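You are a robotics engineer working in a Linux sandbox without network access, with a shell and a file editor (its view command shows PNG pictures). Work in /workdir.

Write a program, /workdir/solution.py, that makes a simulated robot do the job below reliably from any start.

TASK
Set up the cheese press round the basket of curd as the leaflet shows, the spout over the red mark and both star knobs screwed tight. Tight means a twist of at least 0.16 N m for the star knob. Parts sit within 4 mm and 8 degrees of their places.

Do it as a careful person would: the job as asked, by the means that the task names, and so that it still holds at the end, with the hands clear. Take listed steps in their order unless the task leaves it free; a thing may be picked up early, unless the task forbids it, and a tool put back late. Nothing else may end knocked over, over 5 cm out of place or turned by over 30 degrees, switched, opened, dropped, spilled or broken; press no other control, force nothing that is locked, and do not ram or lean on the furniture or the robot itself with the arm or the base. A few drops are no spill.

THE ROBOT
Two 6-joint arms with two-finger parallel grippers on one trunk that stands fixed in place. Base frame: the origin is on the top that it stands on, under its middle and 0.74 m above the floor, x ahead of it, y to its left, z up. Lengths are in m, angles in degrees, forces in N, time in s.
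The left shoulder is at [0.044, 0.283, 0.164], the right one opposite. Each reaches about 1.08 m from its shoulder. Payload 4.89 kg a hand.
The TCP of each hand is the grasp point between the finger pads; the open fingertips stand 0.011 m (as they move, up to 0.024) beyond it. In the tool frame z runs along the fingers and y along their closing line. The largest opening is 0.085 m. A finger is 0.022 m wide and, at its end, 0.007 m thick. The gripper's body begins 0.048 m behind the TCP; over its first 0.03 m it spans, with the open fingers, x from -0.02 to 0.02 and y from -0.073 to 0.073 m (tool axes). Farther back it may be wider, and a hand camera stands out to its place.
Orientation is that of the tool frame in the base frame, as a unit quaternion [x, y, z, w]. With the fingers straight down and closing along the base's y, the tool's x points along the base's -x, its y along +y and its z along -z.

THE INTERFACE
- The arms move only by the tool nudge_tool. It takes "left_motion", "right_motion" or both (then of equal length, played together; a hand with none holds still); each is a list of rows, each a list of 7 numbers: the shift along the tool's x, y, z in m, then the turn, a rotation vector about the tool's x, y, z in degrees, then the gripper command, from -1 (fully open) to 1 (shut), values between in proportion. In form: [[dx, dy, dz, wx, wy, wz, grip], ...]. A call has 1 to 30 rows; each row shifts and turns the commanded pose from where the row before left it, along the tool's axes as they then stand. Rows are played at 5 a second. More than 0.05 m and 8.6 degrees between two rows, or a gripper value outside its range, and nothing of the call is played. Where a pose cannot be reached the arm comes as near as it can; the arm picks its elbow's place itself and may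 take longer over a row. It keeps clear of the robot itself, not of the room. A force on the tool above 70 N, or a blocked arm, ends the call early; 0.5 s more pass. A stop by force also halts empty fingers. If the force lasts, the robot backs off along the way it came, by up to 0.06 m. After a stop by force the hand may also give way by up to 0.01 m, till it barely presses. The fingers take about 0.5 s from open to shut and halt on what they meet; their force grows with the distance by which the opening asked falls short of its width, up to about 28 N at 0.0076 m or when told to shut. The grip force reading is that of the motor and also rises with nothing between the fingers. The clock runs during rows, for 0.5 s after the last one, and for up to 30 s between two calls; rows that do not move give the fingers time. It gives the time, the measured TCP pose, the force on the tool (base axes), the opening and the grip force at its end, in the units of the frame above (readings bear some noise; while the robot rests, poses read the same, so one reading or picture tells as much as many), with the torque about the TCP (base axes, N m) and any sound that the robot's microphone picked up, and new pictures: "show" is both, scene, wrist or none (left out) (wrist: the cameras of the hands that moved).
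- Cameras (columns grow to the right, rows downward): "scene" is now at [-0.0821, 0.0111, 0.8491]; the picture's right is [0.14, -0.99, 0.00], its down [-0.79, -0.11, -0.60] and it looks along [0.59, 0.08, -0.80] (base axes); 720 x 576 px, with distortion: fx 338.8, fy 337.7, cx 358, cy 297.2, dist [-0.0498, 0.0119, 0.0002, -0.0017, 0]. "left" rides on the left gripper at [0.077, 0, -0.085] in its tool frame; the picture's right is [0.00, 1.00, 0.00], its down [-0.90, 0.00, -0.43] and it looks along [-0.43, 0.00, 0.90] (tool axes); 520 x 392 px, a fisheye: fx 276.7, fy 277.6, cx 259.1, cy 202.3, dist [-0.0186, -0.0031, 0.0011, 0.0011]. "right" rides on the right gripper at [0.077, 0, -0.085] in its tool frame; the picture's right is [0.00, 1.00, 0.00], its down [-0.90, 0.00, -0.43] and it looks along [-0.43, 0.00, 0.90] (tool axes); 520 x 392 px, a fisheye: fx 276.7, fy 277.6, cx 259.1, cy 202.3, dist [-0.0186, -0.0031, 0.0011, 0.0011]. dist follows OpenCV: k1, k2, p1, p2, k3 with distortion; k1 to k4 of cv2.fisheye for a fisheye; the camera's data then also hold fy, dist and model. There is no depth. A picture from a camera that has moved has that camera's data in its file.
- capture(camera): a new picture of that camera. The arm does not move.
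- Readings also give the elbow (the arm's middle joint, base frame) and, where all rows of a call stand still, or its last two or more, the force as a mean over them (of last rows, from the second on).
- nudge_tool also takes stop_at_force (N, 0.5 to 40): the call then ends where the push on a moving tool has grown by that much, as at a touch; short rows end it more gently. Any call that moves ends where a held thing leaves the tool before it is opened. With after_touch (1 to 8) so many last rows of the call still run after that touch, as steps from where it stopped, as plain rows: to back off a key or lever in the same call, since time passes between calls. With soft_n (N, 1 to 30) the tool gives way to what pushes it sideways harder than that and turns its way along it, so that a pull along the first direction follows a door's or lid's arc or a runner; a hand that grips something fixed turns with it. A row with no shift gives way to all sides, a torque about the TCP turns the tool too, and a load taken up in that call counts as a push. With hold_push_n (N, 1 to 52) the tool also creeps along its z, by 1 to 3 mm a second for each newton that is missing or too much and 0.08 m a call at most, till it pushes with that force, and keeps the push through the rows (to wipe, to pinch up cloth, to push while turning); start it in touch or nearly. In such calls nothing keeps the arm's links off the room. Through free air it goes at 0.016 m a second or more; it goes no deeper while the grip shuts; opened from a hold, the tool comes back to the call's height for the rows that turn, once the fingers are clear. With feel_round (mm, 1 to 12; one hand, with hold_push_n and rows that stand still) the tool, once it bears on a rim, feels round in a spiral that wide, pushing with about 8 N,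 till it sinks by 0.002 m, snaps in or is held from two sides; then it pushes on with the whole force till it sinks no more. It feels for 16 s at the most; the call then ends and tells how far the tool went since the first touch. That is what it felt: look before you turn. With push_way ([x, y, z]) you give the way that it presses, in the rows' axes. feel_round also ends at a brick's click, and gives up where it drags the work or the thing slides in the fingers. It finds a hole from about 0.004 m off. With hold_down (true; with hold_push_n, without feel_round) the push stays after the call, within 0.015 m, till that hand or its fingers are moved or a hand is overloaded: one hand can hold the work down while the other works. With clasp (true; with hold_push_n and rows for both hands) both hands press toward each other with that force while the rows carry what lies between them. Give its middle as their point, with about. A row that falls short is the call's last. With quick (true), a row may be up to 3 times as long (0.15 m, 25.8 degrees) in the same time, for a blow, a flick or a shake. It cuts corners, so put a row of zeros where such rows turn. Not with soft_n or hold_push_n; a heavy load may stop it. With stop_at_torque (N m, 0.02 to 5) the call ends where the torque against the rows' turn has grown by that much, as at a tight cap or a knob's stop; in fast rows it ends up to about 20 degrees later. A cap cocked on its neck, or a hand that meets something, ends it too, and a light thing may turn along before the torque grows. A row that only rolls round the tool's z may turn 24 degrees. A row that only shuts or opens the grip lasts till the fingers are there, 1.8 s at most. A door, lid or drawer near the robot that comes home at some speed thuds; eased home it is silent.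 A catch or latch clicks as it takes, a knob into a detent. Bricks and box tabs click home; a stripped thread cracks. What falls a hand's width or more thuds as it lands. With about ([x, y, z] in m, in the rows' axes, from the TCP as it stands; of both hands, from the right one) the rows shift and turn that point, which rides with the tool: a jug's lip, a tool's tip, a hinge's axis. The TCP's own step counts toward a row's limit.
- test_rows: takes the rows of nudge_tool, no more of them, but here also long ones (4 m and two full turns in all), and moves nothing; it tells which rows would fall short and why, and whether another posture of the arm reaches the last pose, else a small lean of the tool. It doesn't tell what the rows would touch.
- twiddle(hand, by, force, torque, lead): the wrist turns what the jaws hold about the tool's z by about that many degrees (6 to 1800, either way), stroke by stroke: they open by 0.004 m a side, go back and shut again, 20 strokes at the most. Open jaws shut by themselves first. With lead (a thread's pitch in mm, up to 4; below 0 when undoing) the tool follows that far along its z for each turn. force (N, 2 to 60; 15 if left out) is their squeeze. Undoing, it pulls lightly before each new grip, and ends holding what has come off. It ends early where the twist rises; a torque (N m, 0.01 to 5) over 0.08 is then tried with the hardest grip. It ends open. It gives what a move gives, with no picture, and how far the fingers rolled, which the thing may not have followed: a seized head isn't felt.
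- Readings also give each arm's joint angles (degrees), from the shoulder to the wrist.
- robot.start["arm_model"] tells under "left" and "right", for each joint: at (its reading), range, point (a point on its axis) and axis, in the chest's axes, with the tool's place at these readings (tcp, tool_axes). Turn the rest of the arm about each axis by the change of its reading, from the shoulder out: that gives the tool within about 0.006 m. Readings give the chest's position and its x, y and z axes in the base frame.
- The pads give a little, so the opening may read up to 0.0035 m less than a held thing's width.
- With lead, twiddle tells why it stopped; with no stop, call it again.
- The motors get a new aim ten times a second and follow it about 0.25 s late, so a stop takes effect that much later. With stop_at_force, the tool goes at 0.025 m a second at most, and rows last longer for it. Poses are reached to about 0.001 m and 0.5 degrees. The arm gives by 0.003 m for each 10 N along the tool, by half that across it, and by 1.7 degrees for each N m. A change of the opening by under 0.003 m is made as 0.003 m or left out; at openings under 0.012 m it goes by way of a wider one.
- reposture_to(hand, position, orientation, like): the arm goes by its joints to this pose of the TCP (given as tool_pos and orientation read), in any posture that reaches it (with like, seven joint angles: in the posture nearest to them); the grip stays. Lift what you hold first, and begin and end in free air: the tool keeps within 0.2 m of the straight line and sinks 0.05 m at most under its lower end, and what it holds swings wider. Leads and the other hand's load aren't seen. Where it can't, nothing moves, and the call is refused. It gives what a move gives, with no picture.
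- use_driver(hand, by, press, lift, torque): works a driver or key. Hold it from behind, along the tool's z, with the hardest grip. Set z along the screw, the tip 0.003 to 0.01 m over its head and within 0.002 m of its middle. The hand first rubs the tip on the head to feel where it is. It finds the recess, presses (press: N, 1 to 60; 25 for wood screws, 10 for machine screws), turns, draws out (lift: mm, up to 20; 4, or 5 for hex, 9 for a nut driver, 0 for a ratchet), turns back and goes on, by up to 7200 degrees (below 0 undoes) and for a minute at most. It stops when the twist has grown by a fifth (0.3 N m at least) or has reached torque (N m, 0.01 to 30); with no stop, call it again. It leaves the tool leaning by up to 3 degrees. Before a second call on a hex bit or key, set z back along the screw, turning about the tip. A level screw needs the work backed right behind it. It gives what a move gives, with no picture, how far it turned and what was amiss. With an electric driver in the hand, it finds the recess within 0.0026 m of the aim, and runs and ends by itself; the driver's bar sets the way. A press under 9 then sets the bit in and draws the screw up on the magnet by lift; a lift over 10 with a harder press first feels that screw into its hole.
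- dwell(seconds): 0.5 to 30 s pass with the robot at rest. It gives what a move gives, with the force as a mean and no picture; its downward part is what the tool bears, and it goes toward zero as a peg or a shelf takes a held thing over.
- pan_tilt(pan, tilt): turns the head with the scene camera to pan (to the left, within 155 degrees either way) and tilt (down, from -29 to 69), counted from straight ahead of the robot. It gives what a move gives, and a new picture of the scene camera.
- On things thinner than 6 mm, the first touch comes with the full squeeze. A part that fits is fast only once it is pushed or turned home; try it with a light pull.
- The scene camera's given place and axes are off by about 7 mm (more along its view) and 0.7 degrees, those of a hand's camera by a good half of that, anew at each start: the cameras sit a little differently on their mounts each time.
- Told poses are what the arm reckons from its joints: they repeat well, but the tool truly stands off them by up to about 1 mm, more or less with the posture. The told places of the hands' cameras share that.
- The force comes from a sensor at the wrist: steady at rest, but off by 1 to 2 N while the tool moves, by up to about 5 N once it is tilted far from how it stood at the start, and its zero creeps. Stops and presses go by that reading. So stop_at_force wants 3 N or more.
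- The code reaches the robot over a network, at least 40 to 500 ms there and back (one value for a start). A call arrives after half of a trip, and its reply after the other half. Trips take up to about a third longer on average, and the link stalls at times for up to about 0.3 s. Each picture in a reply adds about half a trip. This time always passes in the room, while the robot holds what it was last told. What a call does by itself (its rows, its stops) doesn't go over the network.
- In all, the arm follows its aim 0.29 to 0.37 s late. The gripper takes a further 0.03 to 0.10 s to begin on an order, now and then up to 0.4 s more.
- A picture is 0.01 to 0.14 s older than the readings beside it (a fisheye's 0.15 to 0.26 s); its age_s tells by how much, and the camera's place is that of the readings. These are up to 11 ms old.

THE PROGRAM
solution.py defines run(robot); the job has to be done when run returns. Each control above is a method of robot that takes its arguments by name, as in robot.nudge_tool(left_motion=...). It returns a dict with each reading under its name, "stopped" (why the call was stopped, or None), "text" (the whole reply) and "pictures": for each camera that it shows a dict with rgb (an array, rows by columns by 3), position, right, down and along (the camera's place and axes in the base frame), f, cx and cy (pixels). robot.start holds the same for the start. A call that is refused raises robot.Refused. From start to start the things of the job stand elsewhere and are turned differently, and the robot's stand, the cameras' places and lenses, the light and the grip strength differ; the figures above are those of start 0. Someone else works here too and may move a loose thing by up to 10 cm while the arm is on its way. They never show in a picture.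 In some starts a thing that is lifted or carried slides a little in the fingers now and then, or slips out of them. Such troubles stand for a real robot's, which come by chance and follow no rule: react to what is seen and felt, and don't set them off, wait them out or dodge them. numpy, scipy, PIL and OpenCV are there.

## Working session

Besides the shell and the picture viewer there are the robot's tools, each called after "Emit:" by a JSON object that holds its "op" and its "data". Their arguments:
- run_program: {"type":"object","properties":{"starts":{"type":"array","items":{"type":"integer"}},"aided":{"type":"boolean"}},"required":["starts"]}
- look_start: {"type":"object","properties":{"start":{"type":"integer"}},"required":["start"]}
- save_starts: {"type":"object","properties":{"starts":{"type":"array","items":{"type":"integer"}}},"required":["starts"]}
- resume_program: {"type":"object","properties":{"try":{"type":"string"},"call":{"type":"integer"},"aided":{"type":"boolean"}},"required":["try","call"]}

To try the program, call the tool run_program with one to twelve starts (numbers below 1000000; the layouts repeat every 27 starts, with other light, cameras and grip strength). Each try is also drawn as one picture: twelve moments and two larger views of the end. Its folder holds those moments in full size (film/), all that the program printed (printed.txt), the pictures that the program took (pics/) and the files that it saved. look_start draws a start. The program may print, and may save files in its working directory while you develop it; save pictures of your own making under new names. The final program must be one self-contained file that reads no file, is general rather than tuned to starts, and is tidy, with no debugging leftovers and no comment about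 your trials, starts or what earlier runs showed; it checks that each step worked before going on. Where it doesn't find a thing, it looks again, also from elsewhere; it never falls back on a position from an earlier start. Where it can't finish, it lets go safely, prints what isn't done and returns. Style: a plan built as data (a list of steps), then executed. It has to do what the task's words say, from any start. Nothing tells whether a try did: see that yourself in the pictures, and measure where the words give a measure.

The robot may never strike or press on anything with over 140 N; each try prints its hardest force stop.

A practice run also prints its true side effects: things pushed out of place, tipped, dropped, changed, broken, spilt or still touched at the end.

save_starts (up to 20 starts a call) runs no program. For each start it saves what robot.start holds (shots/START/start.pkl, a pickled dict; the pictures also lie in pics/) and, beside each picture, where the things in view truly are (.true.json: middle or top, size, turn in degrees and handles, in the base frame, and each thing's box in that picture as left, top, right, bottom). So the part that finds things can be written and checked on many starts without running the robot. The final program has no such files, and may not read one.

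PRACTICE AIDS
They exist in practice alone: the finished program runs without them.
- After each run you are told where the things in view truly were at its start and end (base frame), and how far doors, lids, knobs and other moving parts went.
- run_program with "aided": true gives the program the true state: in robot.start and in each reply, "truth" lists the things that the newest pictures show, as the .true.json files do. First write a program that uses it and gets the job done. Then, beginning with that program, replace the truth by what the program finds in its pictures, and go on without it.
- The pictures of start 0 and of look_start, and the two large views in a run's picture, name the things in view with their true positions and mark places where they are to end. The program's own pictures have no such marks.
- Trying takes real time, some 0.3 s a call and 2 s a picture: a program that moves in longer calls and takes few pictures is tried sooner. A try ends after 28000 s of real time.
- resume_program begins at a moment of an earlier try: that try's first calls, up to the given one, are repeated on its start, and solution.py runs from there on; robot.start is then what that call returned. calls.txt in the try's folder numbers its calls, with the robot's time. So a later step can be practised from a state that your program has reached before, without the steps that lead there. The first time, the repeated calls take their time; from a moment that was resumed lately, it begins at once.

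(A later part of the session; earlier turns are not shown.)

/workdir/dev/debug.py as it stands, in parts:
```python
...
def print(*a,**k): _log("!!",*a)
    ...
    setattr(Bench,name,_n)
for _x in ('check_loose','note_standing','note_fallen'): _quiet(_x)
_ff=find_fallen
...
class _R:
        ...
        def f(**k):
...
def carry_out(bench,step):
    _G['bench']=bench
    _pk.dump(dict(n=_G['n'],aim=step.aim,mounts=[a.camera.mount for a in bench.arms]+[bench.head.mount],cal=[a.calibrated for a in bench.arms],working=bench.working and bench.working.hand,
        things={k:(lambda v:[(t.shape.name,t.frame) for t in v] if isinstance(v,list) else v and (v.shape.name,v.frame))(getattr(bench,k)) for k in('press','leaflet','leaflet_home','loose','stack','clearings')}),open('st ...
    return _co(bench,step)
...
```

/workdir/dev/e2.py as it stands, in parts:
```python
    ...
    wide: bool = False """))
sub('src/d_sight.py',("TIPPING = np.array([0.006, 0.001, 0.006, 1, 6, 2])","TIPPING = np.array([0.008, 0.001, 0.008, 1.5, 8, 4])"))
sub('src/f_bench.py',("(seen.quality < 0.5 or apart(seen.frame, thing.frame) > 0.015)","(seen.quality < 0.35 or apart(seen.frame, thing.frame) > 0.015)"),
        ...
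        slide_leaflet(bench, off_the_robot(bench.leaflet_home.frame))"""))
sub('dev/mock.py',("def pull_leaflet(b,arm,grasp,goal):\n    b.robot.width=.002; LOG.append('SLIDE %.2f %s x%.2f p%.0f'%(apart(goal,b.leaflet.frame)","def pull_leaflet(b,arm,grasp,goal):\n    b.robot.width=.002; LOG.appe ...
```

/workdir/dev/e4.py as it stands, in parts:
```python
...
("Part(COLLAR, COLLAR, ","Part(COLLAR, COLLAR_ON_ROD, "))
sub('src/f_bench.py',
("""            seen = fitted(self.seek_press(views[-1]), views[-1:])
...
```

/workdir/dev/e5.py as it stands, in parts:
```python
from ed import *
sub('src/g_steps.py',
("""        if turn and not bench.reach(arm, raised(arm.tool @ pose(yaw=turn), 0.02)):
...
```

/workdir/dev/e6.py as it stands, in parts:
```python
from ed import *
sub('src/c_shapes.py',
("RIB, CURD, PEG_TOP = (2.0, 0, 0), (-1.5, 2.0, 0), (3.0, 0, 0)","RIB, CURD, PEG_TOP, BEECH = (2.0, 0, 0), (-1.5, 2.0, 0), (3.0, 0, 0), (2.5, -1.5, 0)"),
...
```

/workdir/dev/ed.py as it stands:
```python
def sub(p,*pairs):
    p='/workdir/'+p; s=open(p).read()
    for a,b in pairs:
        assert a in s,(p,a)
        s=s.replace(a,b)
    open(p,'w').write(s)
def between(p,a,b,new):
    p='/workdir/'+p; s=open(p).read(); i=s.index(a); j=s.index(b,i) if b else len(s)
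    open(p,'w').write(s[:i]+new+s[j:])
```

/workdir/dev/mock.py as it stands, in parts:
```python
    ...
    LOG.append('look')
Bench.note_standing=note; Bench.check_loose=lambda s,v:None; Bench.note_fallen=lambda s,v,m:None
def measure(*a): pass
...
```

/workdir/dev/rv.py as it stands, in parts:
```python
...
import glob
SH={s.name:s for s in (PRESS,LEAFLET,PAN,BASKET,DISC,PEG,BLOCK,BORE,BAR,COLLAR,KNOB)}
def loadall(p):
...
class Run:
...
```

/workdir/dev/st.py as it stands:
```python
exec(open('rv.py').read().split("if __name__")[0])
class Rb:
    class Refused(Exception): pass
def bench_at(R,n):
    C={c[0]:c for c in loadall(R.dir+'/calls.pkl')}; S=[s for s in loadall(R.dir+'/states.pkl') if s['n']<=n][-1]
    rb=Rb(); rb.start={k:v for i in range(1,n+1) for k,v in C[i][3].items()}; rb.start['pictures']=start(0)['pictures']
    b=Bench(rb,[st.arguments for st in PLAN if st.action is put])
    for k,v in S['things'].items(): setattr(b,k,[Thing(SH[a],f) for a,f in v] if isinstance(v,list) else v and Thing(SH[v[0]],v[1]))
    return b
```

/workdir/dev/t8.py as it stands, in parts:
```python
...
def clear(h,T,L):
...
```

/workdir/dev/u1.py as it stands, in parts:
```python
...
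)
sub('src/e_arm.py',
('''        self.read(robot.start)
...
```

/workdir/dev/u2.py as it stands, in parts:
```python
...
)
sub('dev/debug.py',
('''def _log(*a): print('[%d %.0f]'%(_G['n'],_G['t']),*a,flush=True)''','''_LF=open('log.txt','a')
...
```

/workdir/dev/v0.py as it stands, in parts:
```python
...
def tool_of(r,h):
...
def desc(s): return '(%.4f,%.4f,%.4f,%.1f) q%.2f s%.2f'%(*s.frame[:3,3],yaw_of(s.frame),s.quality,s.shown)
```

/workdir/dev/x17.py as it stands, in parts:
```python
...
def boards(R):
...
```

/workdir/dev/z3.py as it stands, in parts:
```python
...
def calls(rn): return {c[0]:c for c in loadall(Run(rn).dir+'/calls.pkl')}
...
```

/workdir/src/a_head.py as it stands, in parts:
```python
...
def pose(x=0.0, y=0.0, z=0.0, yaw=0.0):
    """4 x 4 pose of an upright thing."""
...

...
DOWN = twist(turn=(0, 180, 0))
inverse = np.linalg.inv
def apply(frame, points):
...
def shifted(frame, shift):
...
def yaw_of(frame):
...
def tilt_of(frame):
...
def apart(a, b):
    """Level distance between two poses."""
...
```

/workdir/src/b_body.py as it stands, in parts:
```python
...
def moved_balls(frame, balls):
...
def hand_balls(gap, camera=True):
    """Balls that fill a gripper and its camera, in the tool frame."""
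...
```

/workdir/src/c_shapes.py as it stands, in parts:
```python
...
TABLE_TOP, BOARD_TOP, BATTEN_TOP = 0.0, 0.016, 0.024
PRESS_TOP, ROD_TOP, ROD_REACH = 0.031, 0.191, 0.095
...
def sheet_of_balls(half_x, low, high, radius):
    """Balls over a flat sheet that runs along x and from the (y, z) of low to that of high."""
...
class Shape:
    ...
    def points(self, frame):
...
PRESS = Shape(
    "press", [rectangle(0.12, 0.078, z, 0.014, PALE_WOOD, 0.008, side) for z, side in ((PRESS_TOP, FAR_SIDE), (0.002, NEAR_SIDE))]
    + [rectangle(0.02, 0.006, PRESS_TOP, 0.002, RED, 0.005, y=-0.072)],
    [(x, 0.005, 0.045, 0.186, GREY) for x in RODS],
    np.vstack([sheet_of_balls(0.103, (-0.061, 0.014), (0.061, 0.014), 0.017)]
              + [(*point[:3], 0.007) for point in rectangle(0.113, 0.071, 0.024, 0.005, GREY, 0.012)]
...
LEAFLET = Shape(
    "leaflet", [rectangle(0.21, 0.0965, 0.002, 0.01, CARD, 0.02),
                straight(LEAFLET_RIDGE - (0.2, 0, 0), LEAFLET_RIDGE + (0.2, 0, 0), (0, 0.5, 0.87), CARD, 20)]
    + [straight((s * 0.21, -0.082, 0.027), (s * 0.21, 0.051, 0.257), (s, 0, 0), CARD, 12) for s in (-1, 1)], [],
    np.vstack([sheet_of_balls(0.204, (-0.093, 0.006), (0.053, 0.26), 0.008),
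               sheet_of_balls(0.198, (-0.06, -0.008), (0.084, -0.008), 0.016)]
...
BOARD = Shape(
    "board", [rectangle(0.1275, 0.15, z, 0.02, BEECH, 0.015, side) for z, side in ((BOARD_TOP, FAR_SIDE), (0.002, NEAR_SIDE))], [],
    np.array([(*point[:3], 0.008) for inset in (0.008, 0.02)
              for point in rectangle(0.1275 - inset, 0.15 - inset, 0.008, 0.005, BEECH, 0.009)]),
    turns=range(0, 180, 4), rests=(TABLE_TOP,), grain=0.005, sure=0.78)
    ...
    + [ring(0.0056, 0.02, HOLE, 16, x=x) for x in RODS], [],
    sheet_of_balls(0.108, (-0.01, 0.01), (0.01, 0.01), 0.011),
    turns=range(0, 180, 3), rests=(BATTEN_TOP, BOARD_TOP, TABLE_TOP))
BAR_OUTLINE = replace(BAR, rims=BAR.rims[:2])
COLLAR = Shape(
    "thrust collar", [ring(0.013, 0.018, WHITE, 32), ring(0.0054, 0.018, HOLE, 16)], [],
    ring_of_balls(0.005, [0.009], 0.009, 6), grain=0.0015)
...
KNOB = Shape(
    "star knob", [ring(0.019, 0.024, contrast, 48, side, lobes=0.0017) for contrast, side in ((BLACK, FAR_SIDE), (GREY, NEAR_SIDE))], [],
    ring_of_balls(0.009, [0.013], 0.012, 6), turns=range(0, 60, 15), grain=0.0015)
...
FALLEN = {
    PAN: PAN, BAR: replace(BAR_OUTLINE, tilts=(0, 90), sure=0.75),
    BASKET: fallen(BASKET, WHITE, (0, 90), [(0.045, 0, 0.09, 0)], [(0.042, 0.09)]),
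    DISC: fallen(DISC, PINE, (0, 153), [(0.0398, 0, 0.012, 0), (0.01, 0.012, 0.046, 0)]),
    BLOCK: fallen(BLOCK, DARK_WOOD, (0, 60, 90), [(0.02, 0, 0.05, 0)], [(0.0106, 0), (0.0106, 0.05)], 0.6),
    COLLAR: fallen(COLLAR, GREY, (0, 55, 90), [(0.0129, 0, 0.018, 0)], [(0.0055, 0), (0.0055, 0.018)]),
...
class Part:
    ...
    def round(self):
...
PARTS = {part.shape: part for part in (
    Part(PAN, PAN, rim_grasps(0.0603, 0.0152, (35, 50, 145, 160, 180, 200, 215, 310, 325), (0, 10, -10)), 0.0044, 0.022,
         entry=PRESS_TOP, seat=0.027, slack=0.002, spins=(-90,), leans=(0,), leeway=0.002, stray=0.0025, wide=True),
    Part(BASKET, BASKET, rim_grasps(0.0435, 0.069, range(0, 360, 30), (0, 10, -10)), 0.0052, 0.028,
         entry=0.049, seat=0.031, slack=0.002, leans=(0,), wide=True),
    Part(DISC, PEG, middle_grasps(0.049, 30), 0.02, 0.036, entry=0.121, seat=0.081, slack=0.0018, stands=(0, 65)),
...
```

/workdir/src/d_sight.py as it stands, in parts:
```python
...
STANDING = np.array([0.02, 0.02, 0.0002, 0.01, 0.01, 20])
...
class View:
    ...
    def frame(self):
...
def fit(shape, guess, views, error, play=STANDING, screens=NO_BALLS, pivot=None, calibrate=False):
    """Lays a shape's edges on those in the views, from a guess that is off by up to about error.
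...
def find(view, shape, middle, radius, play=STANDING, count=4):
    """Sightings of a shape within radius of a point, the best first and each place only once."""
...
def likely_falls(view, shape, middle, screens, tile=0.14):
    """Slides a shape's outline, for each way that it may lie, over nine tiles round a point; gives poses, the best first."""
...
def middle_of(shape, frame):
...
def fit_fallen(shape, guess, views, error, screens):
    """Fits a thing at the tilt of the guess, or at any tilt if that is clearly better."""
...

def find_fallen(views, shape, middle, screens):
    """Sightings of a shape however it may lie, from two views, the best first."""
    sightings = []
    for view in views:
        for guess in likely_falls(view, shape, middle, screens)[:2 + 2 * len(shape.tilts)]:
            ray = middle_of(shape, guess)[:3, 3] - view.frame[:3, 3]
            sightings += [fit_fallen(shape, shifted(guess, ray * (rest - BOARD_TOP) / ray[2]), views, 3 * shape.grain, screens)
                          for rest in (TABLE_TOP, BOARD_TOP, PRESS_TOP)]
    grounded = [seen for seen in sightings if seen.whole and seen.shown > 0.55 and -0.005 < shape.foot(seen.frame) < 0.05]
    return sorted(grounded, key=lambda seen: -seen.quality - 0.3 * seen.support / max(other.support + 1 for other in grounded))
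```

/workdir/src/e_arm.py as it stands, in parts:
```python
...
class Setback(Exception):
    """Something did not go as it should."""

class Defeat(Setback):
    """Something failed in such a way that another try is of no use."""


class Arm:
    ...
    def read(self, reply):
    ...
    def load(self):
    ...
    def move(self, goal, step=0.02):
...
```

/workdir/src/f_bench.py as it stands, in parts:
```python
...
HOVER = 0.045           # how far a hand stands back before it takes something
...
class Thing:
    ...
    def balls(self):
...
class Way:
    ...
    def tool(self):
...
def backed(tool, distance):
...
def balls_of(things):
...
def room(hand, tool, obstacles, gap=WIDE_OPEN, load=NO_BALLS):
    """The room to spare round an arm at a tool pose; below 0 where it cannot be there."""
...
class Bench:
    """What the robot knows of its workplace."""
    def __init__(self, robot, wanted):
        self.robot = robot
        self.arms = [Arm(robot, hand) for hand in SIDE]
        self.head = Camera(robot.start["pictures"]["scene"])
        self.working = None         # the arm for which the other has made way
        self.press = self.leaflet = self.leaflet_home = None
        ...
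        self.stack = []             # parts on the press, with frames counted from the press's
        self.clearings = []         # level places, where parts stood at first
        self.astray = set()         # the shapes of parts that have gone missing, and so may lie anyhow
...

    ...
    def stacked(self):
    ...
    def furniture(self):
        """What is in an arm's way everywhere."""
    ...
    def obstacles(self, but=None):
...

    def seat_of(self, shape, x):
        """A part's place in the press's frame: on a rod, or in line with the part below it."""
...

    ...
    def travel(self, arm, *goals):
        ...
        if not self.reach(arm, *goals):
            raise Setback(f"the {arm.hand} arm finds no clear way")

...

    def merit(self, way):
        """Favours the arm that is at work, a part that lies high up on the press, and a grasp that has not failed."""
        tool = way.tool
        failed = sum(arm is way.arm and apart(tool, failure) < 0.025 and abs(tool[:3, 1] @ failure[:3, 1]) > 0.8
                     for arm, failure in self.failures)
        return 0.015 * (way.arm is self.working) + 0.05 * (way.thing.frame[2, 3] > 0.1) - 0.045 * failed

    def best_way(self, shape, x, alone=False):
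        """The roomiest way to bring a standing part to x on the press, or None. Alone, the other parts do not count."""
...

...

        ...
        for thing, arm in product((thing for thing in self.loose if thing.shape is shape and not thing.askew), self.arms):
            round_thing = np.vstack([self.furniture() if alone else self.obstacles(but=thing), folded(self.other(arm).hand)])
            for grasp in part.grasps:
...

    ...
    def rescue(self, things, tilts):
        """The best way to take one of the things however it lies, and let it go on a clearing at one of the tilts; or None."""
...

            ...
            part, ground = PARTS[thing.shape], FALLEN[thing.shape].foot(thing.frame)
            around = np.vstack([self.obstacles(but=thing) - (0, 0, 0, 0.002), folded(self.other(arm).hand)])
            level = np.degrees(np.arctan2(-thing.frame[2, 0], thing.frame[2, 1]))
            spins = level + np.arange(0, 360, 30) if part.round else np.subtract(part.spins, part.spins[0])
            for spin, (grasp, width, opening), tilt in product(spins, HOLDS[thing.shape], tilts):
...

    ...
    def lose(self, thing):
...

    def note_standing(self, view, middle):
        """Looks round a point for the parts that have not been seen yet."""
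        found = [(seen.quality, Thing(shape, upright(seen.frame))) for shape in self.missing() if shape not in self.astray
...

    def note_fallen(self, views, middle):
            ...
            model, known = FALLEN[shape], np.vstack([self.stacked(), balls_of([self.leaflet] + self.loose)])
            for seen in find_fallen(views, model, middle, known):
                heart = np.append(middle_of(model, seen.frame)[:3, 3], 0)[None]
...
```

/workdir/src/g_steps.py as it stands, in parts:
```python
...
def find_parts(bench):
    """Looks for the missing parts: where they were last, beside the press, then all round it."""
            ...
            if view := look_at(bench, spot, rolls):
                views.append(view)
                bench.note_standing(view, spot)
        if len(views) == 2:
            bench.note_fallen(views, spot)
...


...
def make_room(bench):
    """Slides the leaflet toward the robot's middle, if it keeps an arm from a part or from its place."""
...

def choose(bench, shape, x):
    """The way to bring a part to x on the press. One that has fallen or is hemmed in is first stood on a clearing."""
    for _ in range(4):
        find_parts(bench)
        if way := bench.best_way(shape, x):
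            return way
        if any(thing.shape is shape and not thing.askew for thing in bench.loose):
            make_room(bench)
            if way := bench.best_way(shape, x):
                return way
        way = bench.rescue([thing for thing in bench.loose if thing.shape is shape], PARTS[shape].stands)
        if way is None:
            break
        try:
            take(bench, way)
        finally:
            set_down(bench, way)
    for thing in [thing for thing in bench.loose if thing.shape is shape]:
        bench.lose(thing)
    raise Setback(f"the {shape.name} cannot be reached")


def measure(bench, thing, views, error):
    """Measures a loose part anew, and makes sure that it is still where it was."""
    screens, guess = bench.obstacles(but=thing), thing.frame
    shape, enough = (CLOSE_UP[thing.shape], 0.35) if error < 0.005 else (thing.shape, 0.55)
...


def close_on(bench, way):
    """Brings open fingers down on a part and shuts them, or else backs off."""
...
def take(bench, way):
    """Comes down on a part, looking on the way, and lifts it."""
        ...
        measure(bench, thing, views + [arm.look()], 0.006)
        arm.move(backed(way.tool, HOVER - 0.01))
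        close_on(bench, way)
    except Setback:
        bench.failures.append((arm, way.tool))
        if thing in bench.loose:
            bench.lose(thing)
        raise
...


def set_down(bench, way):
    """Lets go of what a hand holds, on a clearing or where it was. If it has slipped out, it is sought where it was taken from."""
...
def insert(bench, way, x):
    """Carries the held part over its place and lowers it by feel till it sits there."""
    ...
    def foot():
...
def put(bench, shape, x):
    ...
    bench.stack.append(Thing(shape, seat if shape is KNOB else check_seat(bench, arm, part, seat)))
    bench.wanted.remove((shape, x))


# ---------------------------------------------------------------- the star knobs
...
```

View /workdir/m.png

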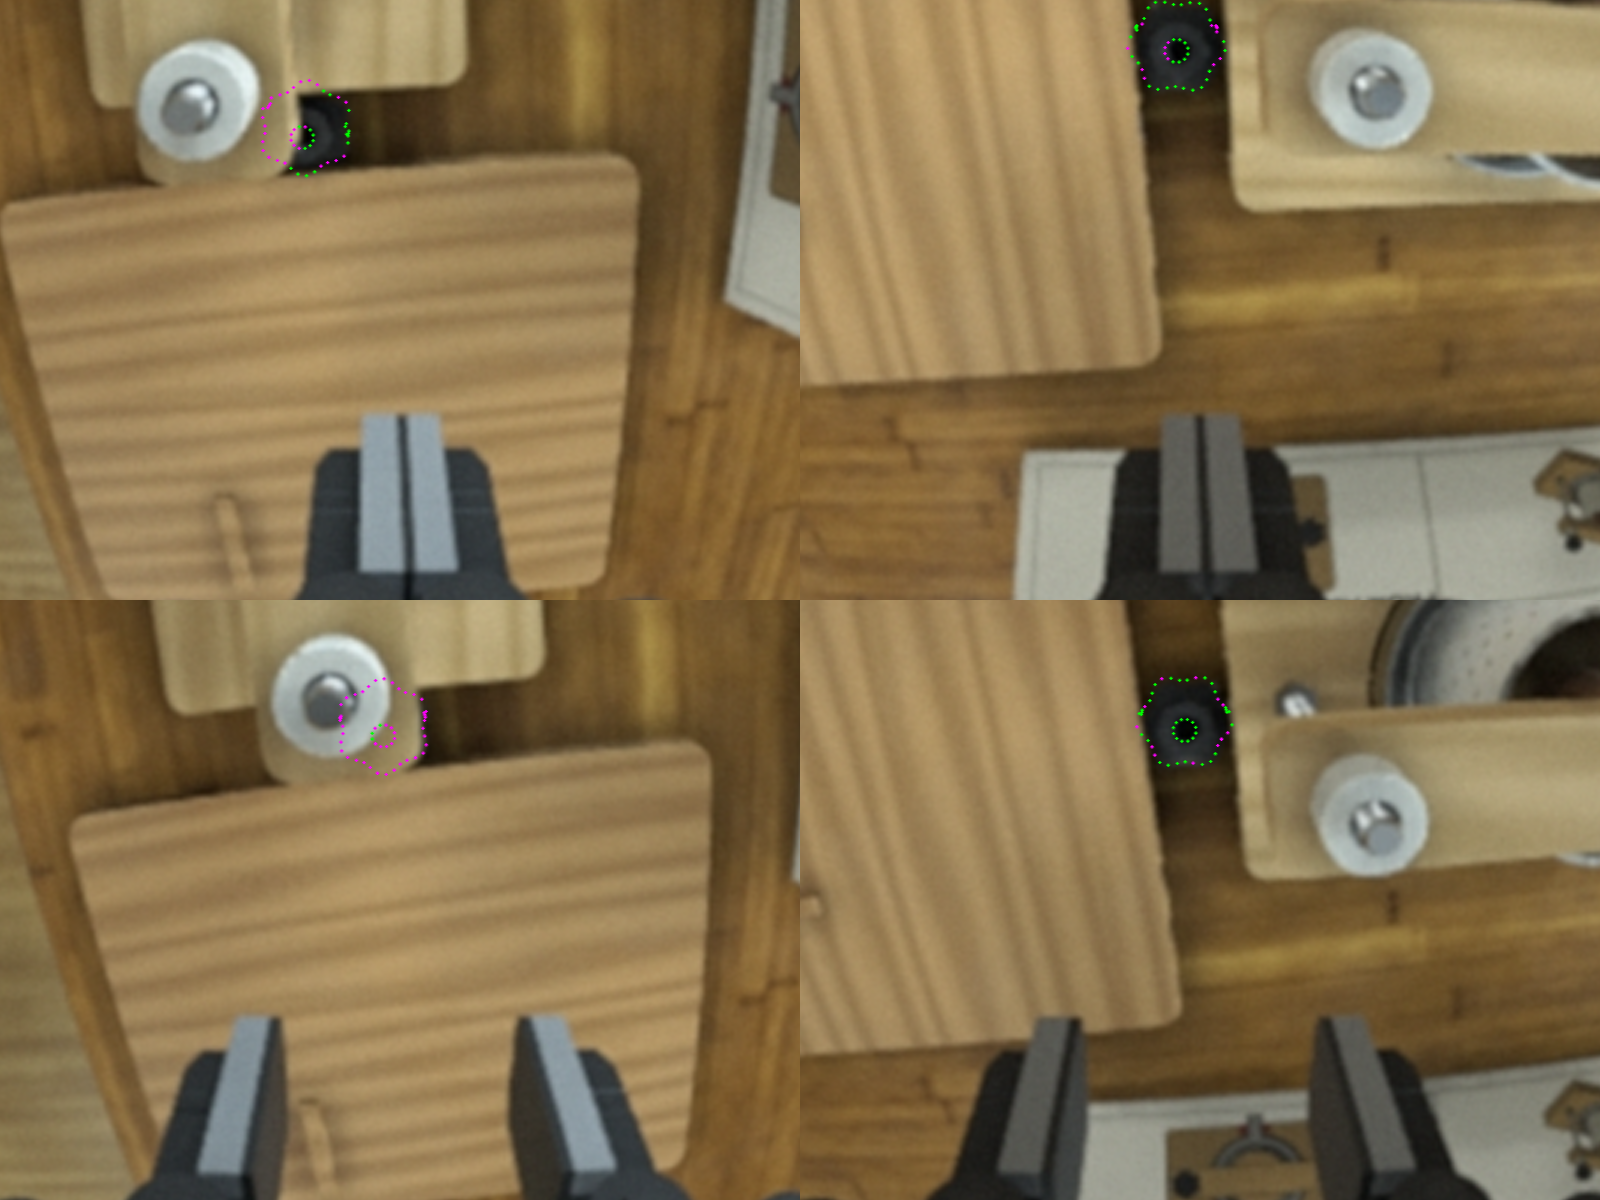

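```bash
cd /workdir/dev; cat > e7.py <<'E'
from ed import *
between('src/d_sight.py','def find_fallen(',None,'''def find_fallen(views, shape, middle, screens, ground):
    """Sightings of a shape however it may lie, from two views, the best first. ground tells the height under a pose."""
    def afloat(frame):
        return abs(shape.foot(frame) - shape.foot(np.eye(4)) - ground(middle_of(shape, frame))) > 0.007

    sightings = []
    for view in views:
        for place, rest in product(likely_falls(view, shape, middle, screens)[:2 + 2 * len(shape.tilts)], (TABLE_TOP, BOARD_TOP, PRESS_TOP)):
            ray = middle_of(shape, place)[:3, 3] - view.frame[:3, 3]
            guess = shifted(place, ray * (rest - BOARD_TOP) / ray[2])
            sightings.append(fit_fallen(shape, guess, views, 3 * shape.grain, screens))
            if not afloat(guess):
                sightings.append(fit(shape, guess, views, 3 * shape.grain, STANDING, screens, middle_of(shape, guess)))
    likely = [seen for seen in sightings if seen.whole and seen.shown > 0.55 and -0.005 < shape.foot(seen.frame) < 0.05]
    most = max((seen.support for seen in likely), default=0) + 1
    return sorted(likely, key=lambda seen: 0.12 * afloat(seen.frame) - seen.quality - 0.3 * seen.support / most)
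''')
sub('src/e_arm.py',('''class Defeat(Setback):''','''class Cramped(Setback):
    """There is no room for a move."""


class Defeat(Setback):'''))
sub('src/f_bench.py',
("""        self.clearings = []         # level""","""        self.boards = []            # on which the parts are laid out
        self.clearings = []         # level"""),
('''    def seat_of(self, shape, x):''','''    def round_about(self, thing):
        """What is in the way of taking a part. The boards count if it lies lower than they are."""
        low = FALLEN[thing.shape].foot(thing.frame) < BOARD_TOP - 0.005
        return np.vstack([self.obstacles(but=thing), balls_of(self.boards if low else [])])

    def ground(self, frame):
        """The height of the press, a board or the table under a pose."""
        for thing, top in [(self.press, PRESS_TOP)] + [(board, BOARD_TOP) for board in self.boards]:
            if np.all(np.abs((inverse(thing.frame) @ frame)[:2, 3]) < thing.shape.points(np.eye(4)).max(axis=0)[:2]):
                return top
        return TABLE_TOP

    def seat_of(self, shape, x):'''),
('raise Setback(f"the {arm.hand} arm finds no clear way")','raise Cramped(f"the {arm.hand} arm finds no clear way")'),
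("self.furniture() if alone else self.obstacles(but=thing), folded","self.furniture() if alone else self.round_about(thing), folded"),
("[self.obstacles(but=thing) - (0, 0, 0, 0.002), folded","[self.round_about(thing) - (0, 0, 0, 0.002), folded"),
("level + np.arange(0, 360, 30)","level + np.arange(0, 360, 15)"),
("""        failed = sum(arm is way.arm and apart(tool, failure) < 0.025 and abs(tool[:3, 1] @ failure[:3, 1]) > 0.8
                     for arm, failure in self.failures)
""","""        failed = sum(1 if tool[:3, 2] @ failure[:3, 2] > 0.95 else 0.5 for arm, failure in self.failures
                     if arm is way.arm and apart(tool, failure) < 0.025 and abs(tool[:3, 1] @ failure[:3, 1]) > 0.8)
"""),
('''    def note_standing(self, view, middle):
''','''    def note_board(self, view, middle):
        seen = find(view, BOARD, middle, 0.21)[0]
        if seen.quality > BOARD.sure and seen.shown > 0.7 and all(apart(seen.frame, board.frame) > 0.2 for board in self.boards):
            self.boards.append(Thing(BOARD, seen.frame))

    def note_standing(self, view, middle):
'''),
("find_fallen(views, model, middle, known):","find_fallen(views, model, middle, known, self.ground):"))
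sub('src/g_steps.py',
("""                views.append(view)
""","""                views.append(view)
                bench.note_board(view, spot)
"""),
("screens, guess = bench.obstacles(but=thing), thing.frame","screens, guess = bench.round_about(thing), thing.frame"),
("""        arm.move(backed(way.tool, HOVER - 0.01))
        close_on(bench, way)
    except Setback:
        bench.failures.append((arm, way.tool))
        if thing in bench.loose:
""","""        if min(room(arm.hand, backed(way.tool, back), bench.round_about(thing), way.opening) for back in (0, HOVER)) < -0.006:
            raise Cramped(f"there is no room to take the {thing.shape.name}")
        arm.move(backed(way.tool, HOVER - 0.01))
        close_on(bench, way)
    except Setback as setback:
        bench.failures.append((arm, way.tool))
        if thing in bench.loose and not isinstance(setback, Cramped):
"""))
sub('dev/mock.py',("Bench.note_standing=note;","Bench.note_board=lambda *a:None; Bench.note_standing=note;"))
sub('dev/debug.py',("for _x in ('check_loose',","for _x in ('note_board','check_loose',"),("'stack','clearings')","'stack','clearings','boards')"))
sub('dev/rv.py',("(PRESS,LEAFLET,","(PRESS,BOARD,LEAFLET,"))
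E
python3 e7.py; cat > x18.py <<'E'
exec(open('x17.py').read().split("if __name__")[0])
import time
def show(w): return w and f'{w.arm.hand} {w.tool[:3,3].round(3)} pitch {tilt_of(w.tool@DOWN):.0f} y {w.tool[:3,1].round(2)} tilt {w.tilt} w {w.width} score {w.score:.3f}'
for run,n,ns,sh,mid in (('29.126',296,[(294,296),(304,306),(328,330),(370,372)],KNOB,(.49,.085)),('29.124',230,[(201,203),(233,235),(248,250)],COLLAR,(.51,-.04)),('29.122',180,[(185,187)],COLLAR,(.314,-.106))):
    R=Run(run); B=bench_at(R,n); B.boards=boards(R); S=[s for s in loadall(R.dir+'/states.pkl') if s['n']<=n][-1]; B.working=B.arms[S['working']=='right']
    B.loose=[t for t in B.loose if t.shape is not sh]
    for pair in ns:
        vs=[R.view(i,S['mounts'][S['working']=='right']) for i,v in R.views.items() if v['n'] in pair]
        t0=time.time(); r=find_fallen(vs,FALLEN[sh],np.array([*mid,0]),B.stacked(),B.ground)
        print(run,pair,[desc(s)+' T%.0f'%tilt_of(s.frame) for s in r[:2]],'%.1fs'%(time.time()-t0))
    th=Thing(sh,r[0].frame); B.loose.append(th)
    for k in range(3):
        t0=time.time(); w=B.best_way(sh,.095) or B.rescue([th],PARTS[sh].stands); print('   ',show(w),'%.1fs'%(time.time()-t0))
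        if not w: break
        B.failures.append((w.arm,w.tool))
E
python3 x18.py
```

```text
29.126 (294, 296) ['(0.4920,0.0862,0.0269,2.1) q0.69 s0.75 T180', '(0.4800,0.0887,0.0077,64.0) q0.64 s0.83 T44'] 3.7s
29.126 (304, 306) ['(0.4951,0.0833,0.0410,-15.4) q0.71 s0.57 T180', '(0.4954,0.0829,0.0429,-17.0) q0.69 s0.57 T180'] 3.8s
29.126 (328, 330) ['(0.4927,0.1009,0.0134,6.0) q0.61 s0.60 T66', '(0.4964,0.0829,0.0001,6.6) q0.63 s0.59 T16'] 3.8s
29.126 (370, 372) ['(0.4928,0.0865,0.0010,3.3) q0.67 s0.73 T0', '(0.4928,0.0865,-0.0000,4.5) q0.67 s0.73 T0'] 3.8s
    right [0.498 0.093 0.034] pitch 30 y [ 0.8 -0.6  0. ] tilt 0 w 0.038 score 0.009 2.7s
    right [0.498 0.093 0.034] pitch 30 y [ 0.8 -0.6  0. ] tilt 0 w 0.038 score -0.036 2.7s
    right [0.498 0.093 0.034] pitch 30 y [ 0.8 -0.6  0. ] tilt 0 w 0.038 score -0.081 2.9s
29.124 (201, 203) ['(0.4500,-0.1095,0.0151,0.2) q0.93 s1.00 T0', '(0.4500,-0.1094,0.0154,0.2) q0.93 s1.00 T0'] 2.6s
29.124 (233, 235) ['(0.5106,-0.0334,0.0148,3.5) q0.92 s0.69 T90', '(0.5108,-0.0333,0.0130,3.1) q0.90 s0.69 T90'] 2.4s
29.124 (248, 250) ['(0.5112,-0.0336,0.0382,9.3) q0.69 s1.00 T95', '(0.5112,-0.0336,0.0378,9.6) q0.68 s1.00 T96'] 2.4s
    left [ 0.515 -0.056  0.052] pitch 35 y [-0.99 -0.16  0.  ] tilt 0 w 0.026 score 0.004 1.9s
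    right [ 0.515 -0.059  0.048] pitch 50 y [0.99 0.16 0.  ] tilt 0 w 0.026 score -0.006 1.9s
    left [ 0.515 -0.056  0.052] pitch 35 y [-0.99 -0.16  0.  ] tilt 0 w 0.026 score -0.041 1.9s
29.122 (185, 187) ['(0.3141,-0.1067,0.0001,-0.1) q0.96 s1.00 T0', '(0.3141,-0.1069,0.0017,0.1) q0.96 s1.00 T0'] 2.5s
    right [ 0.314 -0.107  0.027] pitch 7 y [-0.86  0.5   0.12] tilt None w 0.026 score 0.031 0.3s
    left [ 0.314 -0.107  0.027] pitch 7 y [ 0.86 -0.5  -0.12] tilt None w 0.026 score 0.016 0.3s
    right [ 0.314 -0.107  0.027] pitch 7 y [-0.86  0.5   0.12] tilt None w 0.026 score -0.014 0.3s
```

```bash
cd /workdir/dev; cat > x19.py <<'E'
exec(open('x17.py').read().split("if __name__")[0])
R=Run('29.122'); B=bench_at(R,180); B.boards=boards(R); C={c[0]:c for c in loadall(R.dir+'/calls.pkl')}
for n in (181,207,220,235,248,262,275):
    r=C[n][3]; h='left' if 'left_motion' in C[n][2] else 'right'; T=tool_of(r,h); H=moved_balls(T,hand_balls(.044)); out=''
    for name,o in (('stack',B.stacked()),('press',B.press.balls()),('board',balls_of(B.boards))):
        D=cdist(H[:,:3],o[:,:3])-H[:,3:]-o[:,3]; i,j=np.unravel_index(D.argmin(),D.shape); out+=' %s %.3f %s'%(name,D.min(),apply(inverse(T),o[j,:3]).round(3))
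    print(n,h,T[2,3],out,r[h+'_moment'])
print([(f['n'],f['frame'][:2,3].round(4),round(yaw_of(f['frame']),1)) for f in R.fits if f['shape']=='press' and 165<f['n']<290][::2])
E
python3 x19.py; ls ../runs/029_start122/film; grep -n "hand_balls" -B1 -A12 ../keep/src_022/b_body.py | sed -n 1,3p
```

```text
181 right 0.0408  stack 0.013 [-0.037  0.056 -0.106] press 0.007 [-0.023 -0.018  0.015] board 0.016 [0.027 0.035 0.037] [-0.05, 0.05, -0.02]
207 left 0.0455  stack 0.011 [ 0.092 -0.04  -0.104] press 0.005 [0.022 0.02  0.019] board 0.019 [-0.027 -0.034  0.042] [-0.08, 0.04, -0.04]
220 left 0.0372  stack 0.010 [ 0.116 -0.011 -0.074] press 0.005 [0.022 0.019 0.011] board 0.013 [-0.027 -0.035  0.034] [-0.09, 0.04, 0.0]
235 right 0.034  stack 0.013 [-0.038  0.056 -0.113] press 0.006 [-0.03  -0.011  0.019] board 0.012 [0.027 0.035 0.03 ] [0.08, 0.09, -0.02]
248 right 0.0375  stack 0.013 [-0.038  0.055 -0.11 ] press 0.006 [-0.023 -0.019  0.011] board 0.013 [0.027 0.034 0.034] [-0.02, 0.03, -0.04]
262 left 0.0347  stack 0.009 [ 0.116 -0.01  -0.077] press 0.005 [0.029 0.012 0.019] board 0.012 [-0.027 -0.035  0.031] [-0.03, -0.03, -0.04]
275 left 0.0273  stack 0.008 [ 0.115 -0.013 -0.084] press 0.006 [0.03  0.011 0.012] board 0.010 [-0.028 -0.035  0.024] [-0.04, 0.0, -0.01]
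[(166, array([0.3649, 0.0307]), 46.3), (200, array([0.3636, 0.0322]), 46.7), (283, array([0.3597, 0.0361]), 43.8)]
00_0s.png
01_33s.png
02_86s.png
03_129s.png
04_194s.png
05_272s.png
06_426s.png
07_592s.png
08_731s.png
09_860s.png
10_1067s.png
11_1250s.png
80-@lru_cache(maxsize=None)
81:def hand_balls(gap, camera=True):
82-    """Balls that fill a gripper and its camera, in the tool frame."""
```

```bash
cd /workdir/dev; cat > e8.py <<'E'
from ed import *
between('src/g_steps.py','def choose(','def measure(','''def choose(bench, shape, x):
    """The way to bring a part to x on the press. One that has fallen or is hemmed in is first stood on a clearing."""
    for _ in range(4):
        find_parts(bench)
        things = [thing for thing in bench.loose if thing.shape is shape]
        way = bench.best_way(shape, x)
        if way is None and not all(thing.askew for thing in things):
            make_room(bench)
            way = bench.best_way(shape, x)
        detour = None if way and not bench.failed(way) else bench.rescue(things, PARTS[shape].stands)
        if way and (detour is None or detour.score < way.score):
            return way
        if detour is None:
            break
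        try:
            take(bench, detour)
        finally:
            set_down(bench, detour)
    for thing in [thing for thing in bench.loose if thing.shape is shape]:
        bench.lose(thing)
    raise Setback(f"the {shape.name} cannot be reached")


''')
between('src/f_bench.py','    def merit(','    def best_way(','''    def failed(self, way):
        """How often a grasp has failed. One that closes the same way but comes from elsewhere counts half."""
        tool = way.tool
        return sum(1 if tool[:3, 2] @ failure[:3, 2] > 0.95 else 0.5 for arm, failure in self.failures
                   if arm is way.arm and apart(tool, failure) < 0.025 and abs(tool[:3, 1] @ failure[:3, 1]) > 0.8)

    def merit(self, way):
        """Favours the arm that is at work, a part that lies high up on the press, and a grasp that has not failed."""
        return 0.015 * (way.arm is self.working) + 0.05 * (way.thing.frame[2, 3] > 0.1) - 0.045 * self.failed(way)

''')
sub('src/g_steps.py',("""    bench.wanted.remove((shape, x))
""","""    bench.wanted.remove((shape, x))
    bench.failures.clear()
"""))
sub('src/d_sight.py',("seen.whole and seen.shown > 0.55 and -0.005","seen.whole and seen.shown > 0.42 and -0.005"))
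sub('src/c_shapes.py',("    sheet_of_balls(0.108, (-0.01, 0.01), (0.01, 0.01), 0.011),\n","""    np.vstack([sheet_of_balls(0.108, (-0.01, 0.01), (0.01, 0.01), 0.011),
               [(*corner, 0.005) for corner in product((-0.112, 0.112), (-0.014, 0.014), (0.005, 0.015))]]),
"""))
E
python3 e8.py; sed -i 's/w=B.best_way(sh,.095) or B.rescue(\[th\],PARTS\[sh\].stands);/w=B.best_way(sh,.095); d=None if w and not B.failed(w) else B.rescue([th],PARTS[sh].stands); w=w if w and (d is None or d.score<w.score) else d;/; s/,(248,250)//; s/range(3):/range(4):/' x18.py; python3 x18.py
```

```text
29.126 (294, 296) ['(0.4920,0.0862,0.0269,2.1) q0.69 s0.75 T180', '(0.4799,0.0886,0.0076,64.4) q0.64 s0.82 T44'] 4.1s
29.126 (304, 306) ['(0.4922,0.0864,0.0230,-6.2) q0.62 s0.52 T180', '(0.4953,0.0830,0.0421,-15.8) q0.69 s0.57 T180'] 4.1s
29.126 (328, 330) ['(0.4921,0.0868,0.0230,-5.7) q0.62 s0.52 T180', '(0.4929,0.0862,-0.0008,5.2) q0.65 s0.55 T0'] 4.0s
29.126 (370, 372) ['(0.4923,0.0867,0.0287,7.1) q0.64 s0.68 T180', '(0.4928,0.0865,0.0010,3.3) q0.67 s0.73 T0'] 3.9s
    right [0.503 0.095 0.041] pitch 45 y [-0.59  0.8   0.  ] tilt 90 w 0.022 score -0.045 2.2s
    right [0.494 0.1   0.041] pitch 45 y [-0.99  0.15  0.  ] tilt 90 w 0.022 score -0.053 2.3s
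    right [0.503 0.095 0.041] pitch 45 y [-0.59  0.8   0.  ] tilt 90 w 0.022 score -0.090 2.2s
    right [0.494 0.1   0.041] pitch 45 y [-0.99  0.15  0.  ] tilt 90 w 0.022 score -0.098 2.2s
29.124 (201, 203) ['(0.4500,-0.1095,0.0151,0.2) q0.93 s1.00 T0', '(0.4500,-0.1094,0.0154,0.2) q0.93 s1.00 T0'] 2.6s
29.124 (233, 235) ['(0.5106,-0.0334,0.0148,3.5) q0.92 s0.69 T90', '(0.5108,-0.0333,0.0130,3.1) q0.90 s0.69 T90'] 2.6s
    None 1.8s
29.122 (185, 187) ['(0.3141,-0.1067,0.0001,-0.1) q0.96 s1.00 T0', '(0.3141,-0.1069,0.0017,0.1) q0.96 s1.00 T0'] 2.7s
    right [ 0.314 -0.107  0.027] pitch 7 y [-0.86  0.5   0.12] tilt None w 0.026 score 0.031 0.3s
    left [ 0.314 -0.107  0.027] pitch 7 y [ 0.86 -0.5  -0.12] tilt None w 0.026 score 0.016 0.3s
    right [ 0.314 -0.107  0.027] pitch 7 y [-0.86  0.5   0.12] tilt None w 0.026 score -0.014 3.4s
    left [ 0.314 -0.107  0.027] pitch 7 y [ 0.86 -0.5  -0.12] tilt None w 0.026 score -0.029 3.3s
```

```bash
cd /workdir/dev; cat >> x18.py <<'E'
print(show(B.rescue([th],PARTS[sh].stands)))
E
sed -i "s/for run,n,ns,sh,mid in (\(.*\)):$/for run,n,ns,sh,mid in (\1)[2:]:/" x18.py; python3 x18.py | tail -1; (python3 mock.py "range(0,27,2)" > /tmp/m1.txt & python3 mock.py "range(1,27,2)" > /tmp/m2.txt; wait); cat /tmp/m1.txt /tmp/m2.txt | sed -E 's/park.\([^)]*\) ?//g; s/cal[0-9] |look //g' | cut -c1-170 | sort -n | awk '{$2="";$3="";$5="";$6=""; print}' | cut -c1-150
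```

```text
right [ 0.311 -0.11   0.029] pitch 15 y [-0.79  0.62  0.  ] tilt 0 w 0.026 score -0.070
0   1403   SLIDE 0.16/0.160 right x0.00 p30 pan:r basket:r disc:l block:l bar:l collar:l collar:l knob:l knob:l SLIDE 0.16/0.000 left x-0.06 p-45
1   1132   pan:r10 basket:r disc:r block:r bar:r7 collar:r collar:r knob:r knob:r
2   1157   pan:r basket:r disc:r block:r bar:r7 collar:r collar:r knob:r knob:r
3   1129   pan:r basket:r disc:r block:r bar:r collar:r collar:r knob:r knob:r
4   1137   pan:r10 basket:r disc:r block:r bar:r7 collar:r collar:r knob:r knob:r
5   1181   pan:r10 basket:r disc:r block:r bar:r7 collar:r collar:r knob:r knob:r
6   1151   pan:r basket:r disc:r block:r bar:r collar:r collar:r knob:r knob:r
7   1153   pan:r10 basket:r disc:r block:r bar:r collar:r collar:r knob:r knob:r
8   1385   SLIDE 0.12/0.120 right x0.00 p30 pan:r basket:r disc:l block:l bar:l collar:l collar:l knob:l knob:l SLIDE 0.12/0.000 left x0.12 p0
9   1122   pan:r10 basket:r disc:r block:r bar:r collar:r collar:r knob:r knob:r
10   1405   SLIDE 0.12/0.120 left x0.12 p0 pan:r basket:r disc:l block:l bar:l collar:l collar:l knob:l knob:l SLIDE 0.12/0.000 left x0.12 p0
11   1131   pan:r basket:r disc:r block:r bar:r7 collar:r collar:r knob:r knob:r
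12   1127   pan:r basket:r disc:r block:r bar:r7 collar:r collar:r knob:r knob:r
13   1305   SLIDE 0.08/0.080 right x0.00 p30 pan:r basket:r disc:l block:l bar:l collar:l collar:l knob:l knob:l SLIDE 0.08/0.000 left x-0.00 p-30
14   1157   pan:r10 basket:r disc:r block:r bar:r collar:r collar:r knob:r knob:r
15   1172   pan:r basket:r disc:r block:r bar:r collar:r collar:r knob:r knob:r
16   1343   SLIDE 0.08/0.080 right x-0.12 p0 pan:r basket:r disc:l block:l bar:l collar:l collar:l knob:l knob:l SLIDE 0.08/0.000 left x-0.00 p-30
17   1154   pan:r10 basket:r disc:r block:r bar:r7 collar:r collar:r knob:r knob:r
18   1137   pan:r basket:r disc:r block:r bar:r collar:r collar:r knob:r knob:r
19   1416   SLIDE 0.08/0.080 left x0.12 p0 pan:r basket:r disc:l block:l bar:l collar:l collar:l knob:l knob:l SLIDE 0.08/0.000 left x0.12 p0
20   1159   pan:r10 basket:r disc:r block:r bar:r7 collar:r collar:r knob:r knob:r
21   1196   pan:r basket:r disc:r block:r bar:r7 collar:r collar:r knob:r knob:r
22   1144   pan:r10 basket:r disc:r block:r bar:r7 collar:r collar:r knob:r knob:r
23   1132   pan:r basket:r disc:r block:r bar:r7 collar:r collar:r knob:r knob:r
24   1160   pan:r10 basket:r disc:r block:r bar:r7 collar:r collar:r knob:r knob:r
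25   1417   SLIDE 0.28/0.280 right x-0.06 p-45 SLIDE 0.04/0.320 right x-0.12 p0 pan:r basket:r disc:r block:r bar:r collar:r collar:r knob:r knob:r SL
26   1335   SLIDE 0.08/0.080 right x0.00 p30 pan:r basket:r disc:l block:l bar:l collar:l collar:l knob:l knob:l SLIDE 0.08/0.000 left x0.18 p-0
```

```bash
cd /workdir; python3 - <<'E'
import re,glob,collections,numpy as np,pickle,sys
sys.path.insert(0,'dev')
# margins of the quality limits: best quality per call, by shape and error
Q=collections.defaultdict(list)
for d in sorted(glob.glob('runs/026_*')+glob.glob('runs/028_*')):
    best={}
    f=open(d+'/fits.pkl','rb')
    while 1:
        try: r=pickle.load(f)
        except EOFError: break
        k=(r['shape'],r['error'],len(r['views']),'pivot' in r['k'],bool(r['k'].get('calibrate')))
        best[k,r['n']]=max(best.get((k,r['n']),0),r['q'])
    for (k,n),q in best.items(): Q[k].append((round(q,2),d[-3:]+':%d'%n))
for k,v in sorted(Q.items()):
    v.sort()
    if len(v)>5 and v[1][0]<.62: print(k,len(v),'med',v[len(v)//2][0],' '.join('%.2f@%s'%x for x in v[:4]))
E
```

```text
('cross bar', 0.002, 1, True, False) 48 med 0.71 0.44@105:123 0.48@105:132 0.49@120:119 0.52@105:129
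('cross bar', 0.003, 1, False, False) 23 med 0.65 0.58@101:133 0.58@119:157 0.58@120:125 0.60@106:294
('cross bar', 0.006, 1, True, False) 48 med 0.72 0.40@115:118 0.50@133:151 0.52@105:123 0.52@113:121
('curd basket', 0.006, 1, True, False) 48 med 0.89 0.47@105:58 0.52@101:63 0.53@114:63 0.61@109:465
('curd basket', 0.006, 2, False, False) 28 med 0.98 0.54@103:47 0.54@114:47 0.88@118:72 0.97@100:60
('leaflet', 0.015, 2, False, False) 72 med 0.41 0.19@106:115 0.20@106:506 0.21@106:570 0.23@106:538
('leaflet', 0.025, 1, False, False) 24 med 0.62 0.41@133:14 0.50@103:14 0.50@115:14 0.51@106:14
('press', 0.005, 1, False, False) 529 med 0.85 0.48@114:294 0.51@103:177 0.52@105:181 0.52@110:215
('pressing block', 0.002, 1, True, False) 54 med 0.9 0.56@114:128 0.57@114:120 0.59@114:156 0.60@114:147
('pressing block', 0.006, 2, False, False) 28 med 0.93 0.49@100:114 0.49@106:247 0.83@100:138 0.83@108:132
('pressing disc', 0.002, 1, False, False) 25 med 0.55 0.37@121:98 0.39@114:80 0.41@101:80 0.49@105:75
('pressing disc', 0.002, 1, True, False) 48 med 0.55 0.45@110:85 0.49@116:121 0.49@119:111 0.50@117:75
('star knob', 0.002, 1, True, False) 88 med 0.75 0.47@105:196 0.50@101:211 0.55@109:191 0.57@101:190
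('star knob', 0.004, 1, False, False) 92 med 0.76 0.40@101:226 0.46@105:242 0.47@107:261 0.48@119:305
('thrust collar', 0.002, 1, True, False) 130 med 0.9 0.52@121:184 0.60@106:306 0.70@113:164 0.73@116:181
('thrust collar', 0.003, 1, False, False) 55 med 0.56 0.47@102:184 0.49@103:175 0.49@113:150 0.49@114:292
('whey pan', 0.002, 1, True, False) 113 med 0.83 0.20@109:139 0.21@109:105 0.21@109:214 0.21@109:219
('whey pan', 0.006, 1, True, False) 113 med 0.84 0.23@109:105 0.24@109:145 0.25@109:219 0.27@109:386
```

```bash
cd /workdir; ls; cat build.sh; wc -l src/*.py; ls keep; ls -d runs* tries* 2>/dev/null
```

```text
build.sh
dev
keep
m.png
m2.png
pics
runs
shots
solution.py
src
start0
#!/bin/bash
cd /workdir
cat src/a_head.py src/b_body.py src/c_shapes.py src/d_sight.py src/e_arm.py src/f_bench.py src/g_steps.py > solution.py
if [ "$1" = d ]; then cat dev/debug.py >> solution.py; fi
if [ -n "$2" ]; then cat $2 >> solution.py; fi
python3 -c "import ast;ast.parse(open('/workdir/solution.py').read())" && wc -l solution.py
   92 src/a_head.py
  110 src/b_body.py
  269 src/c_shapes.py
  269 src/d_sight.py
  104 src/e_arm.py
  397 src/f_bench.py
  567 src/g_steps.py
 1808 total
src_022
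src_025
src_028
runs
```

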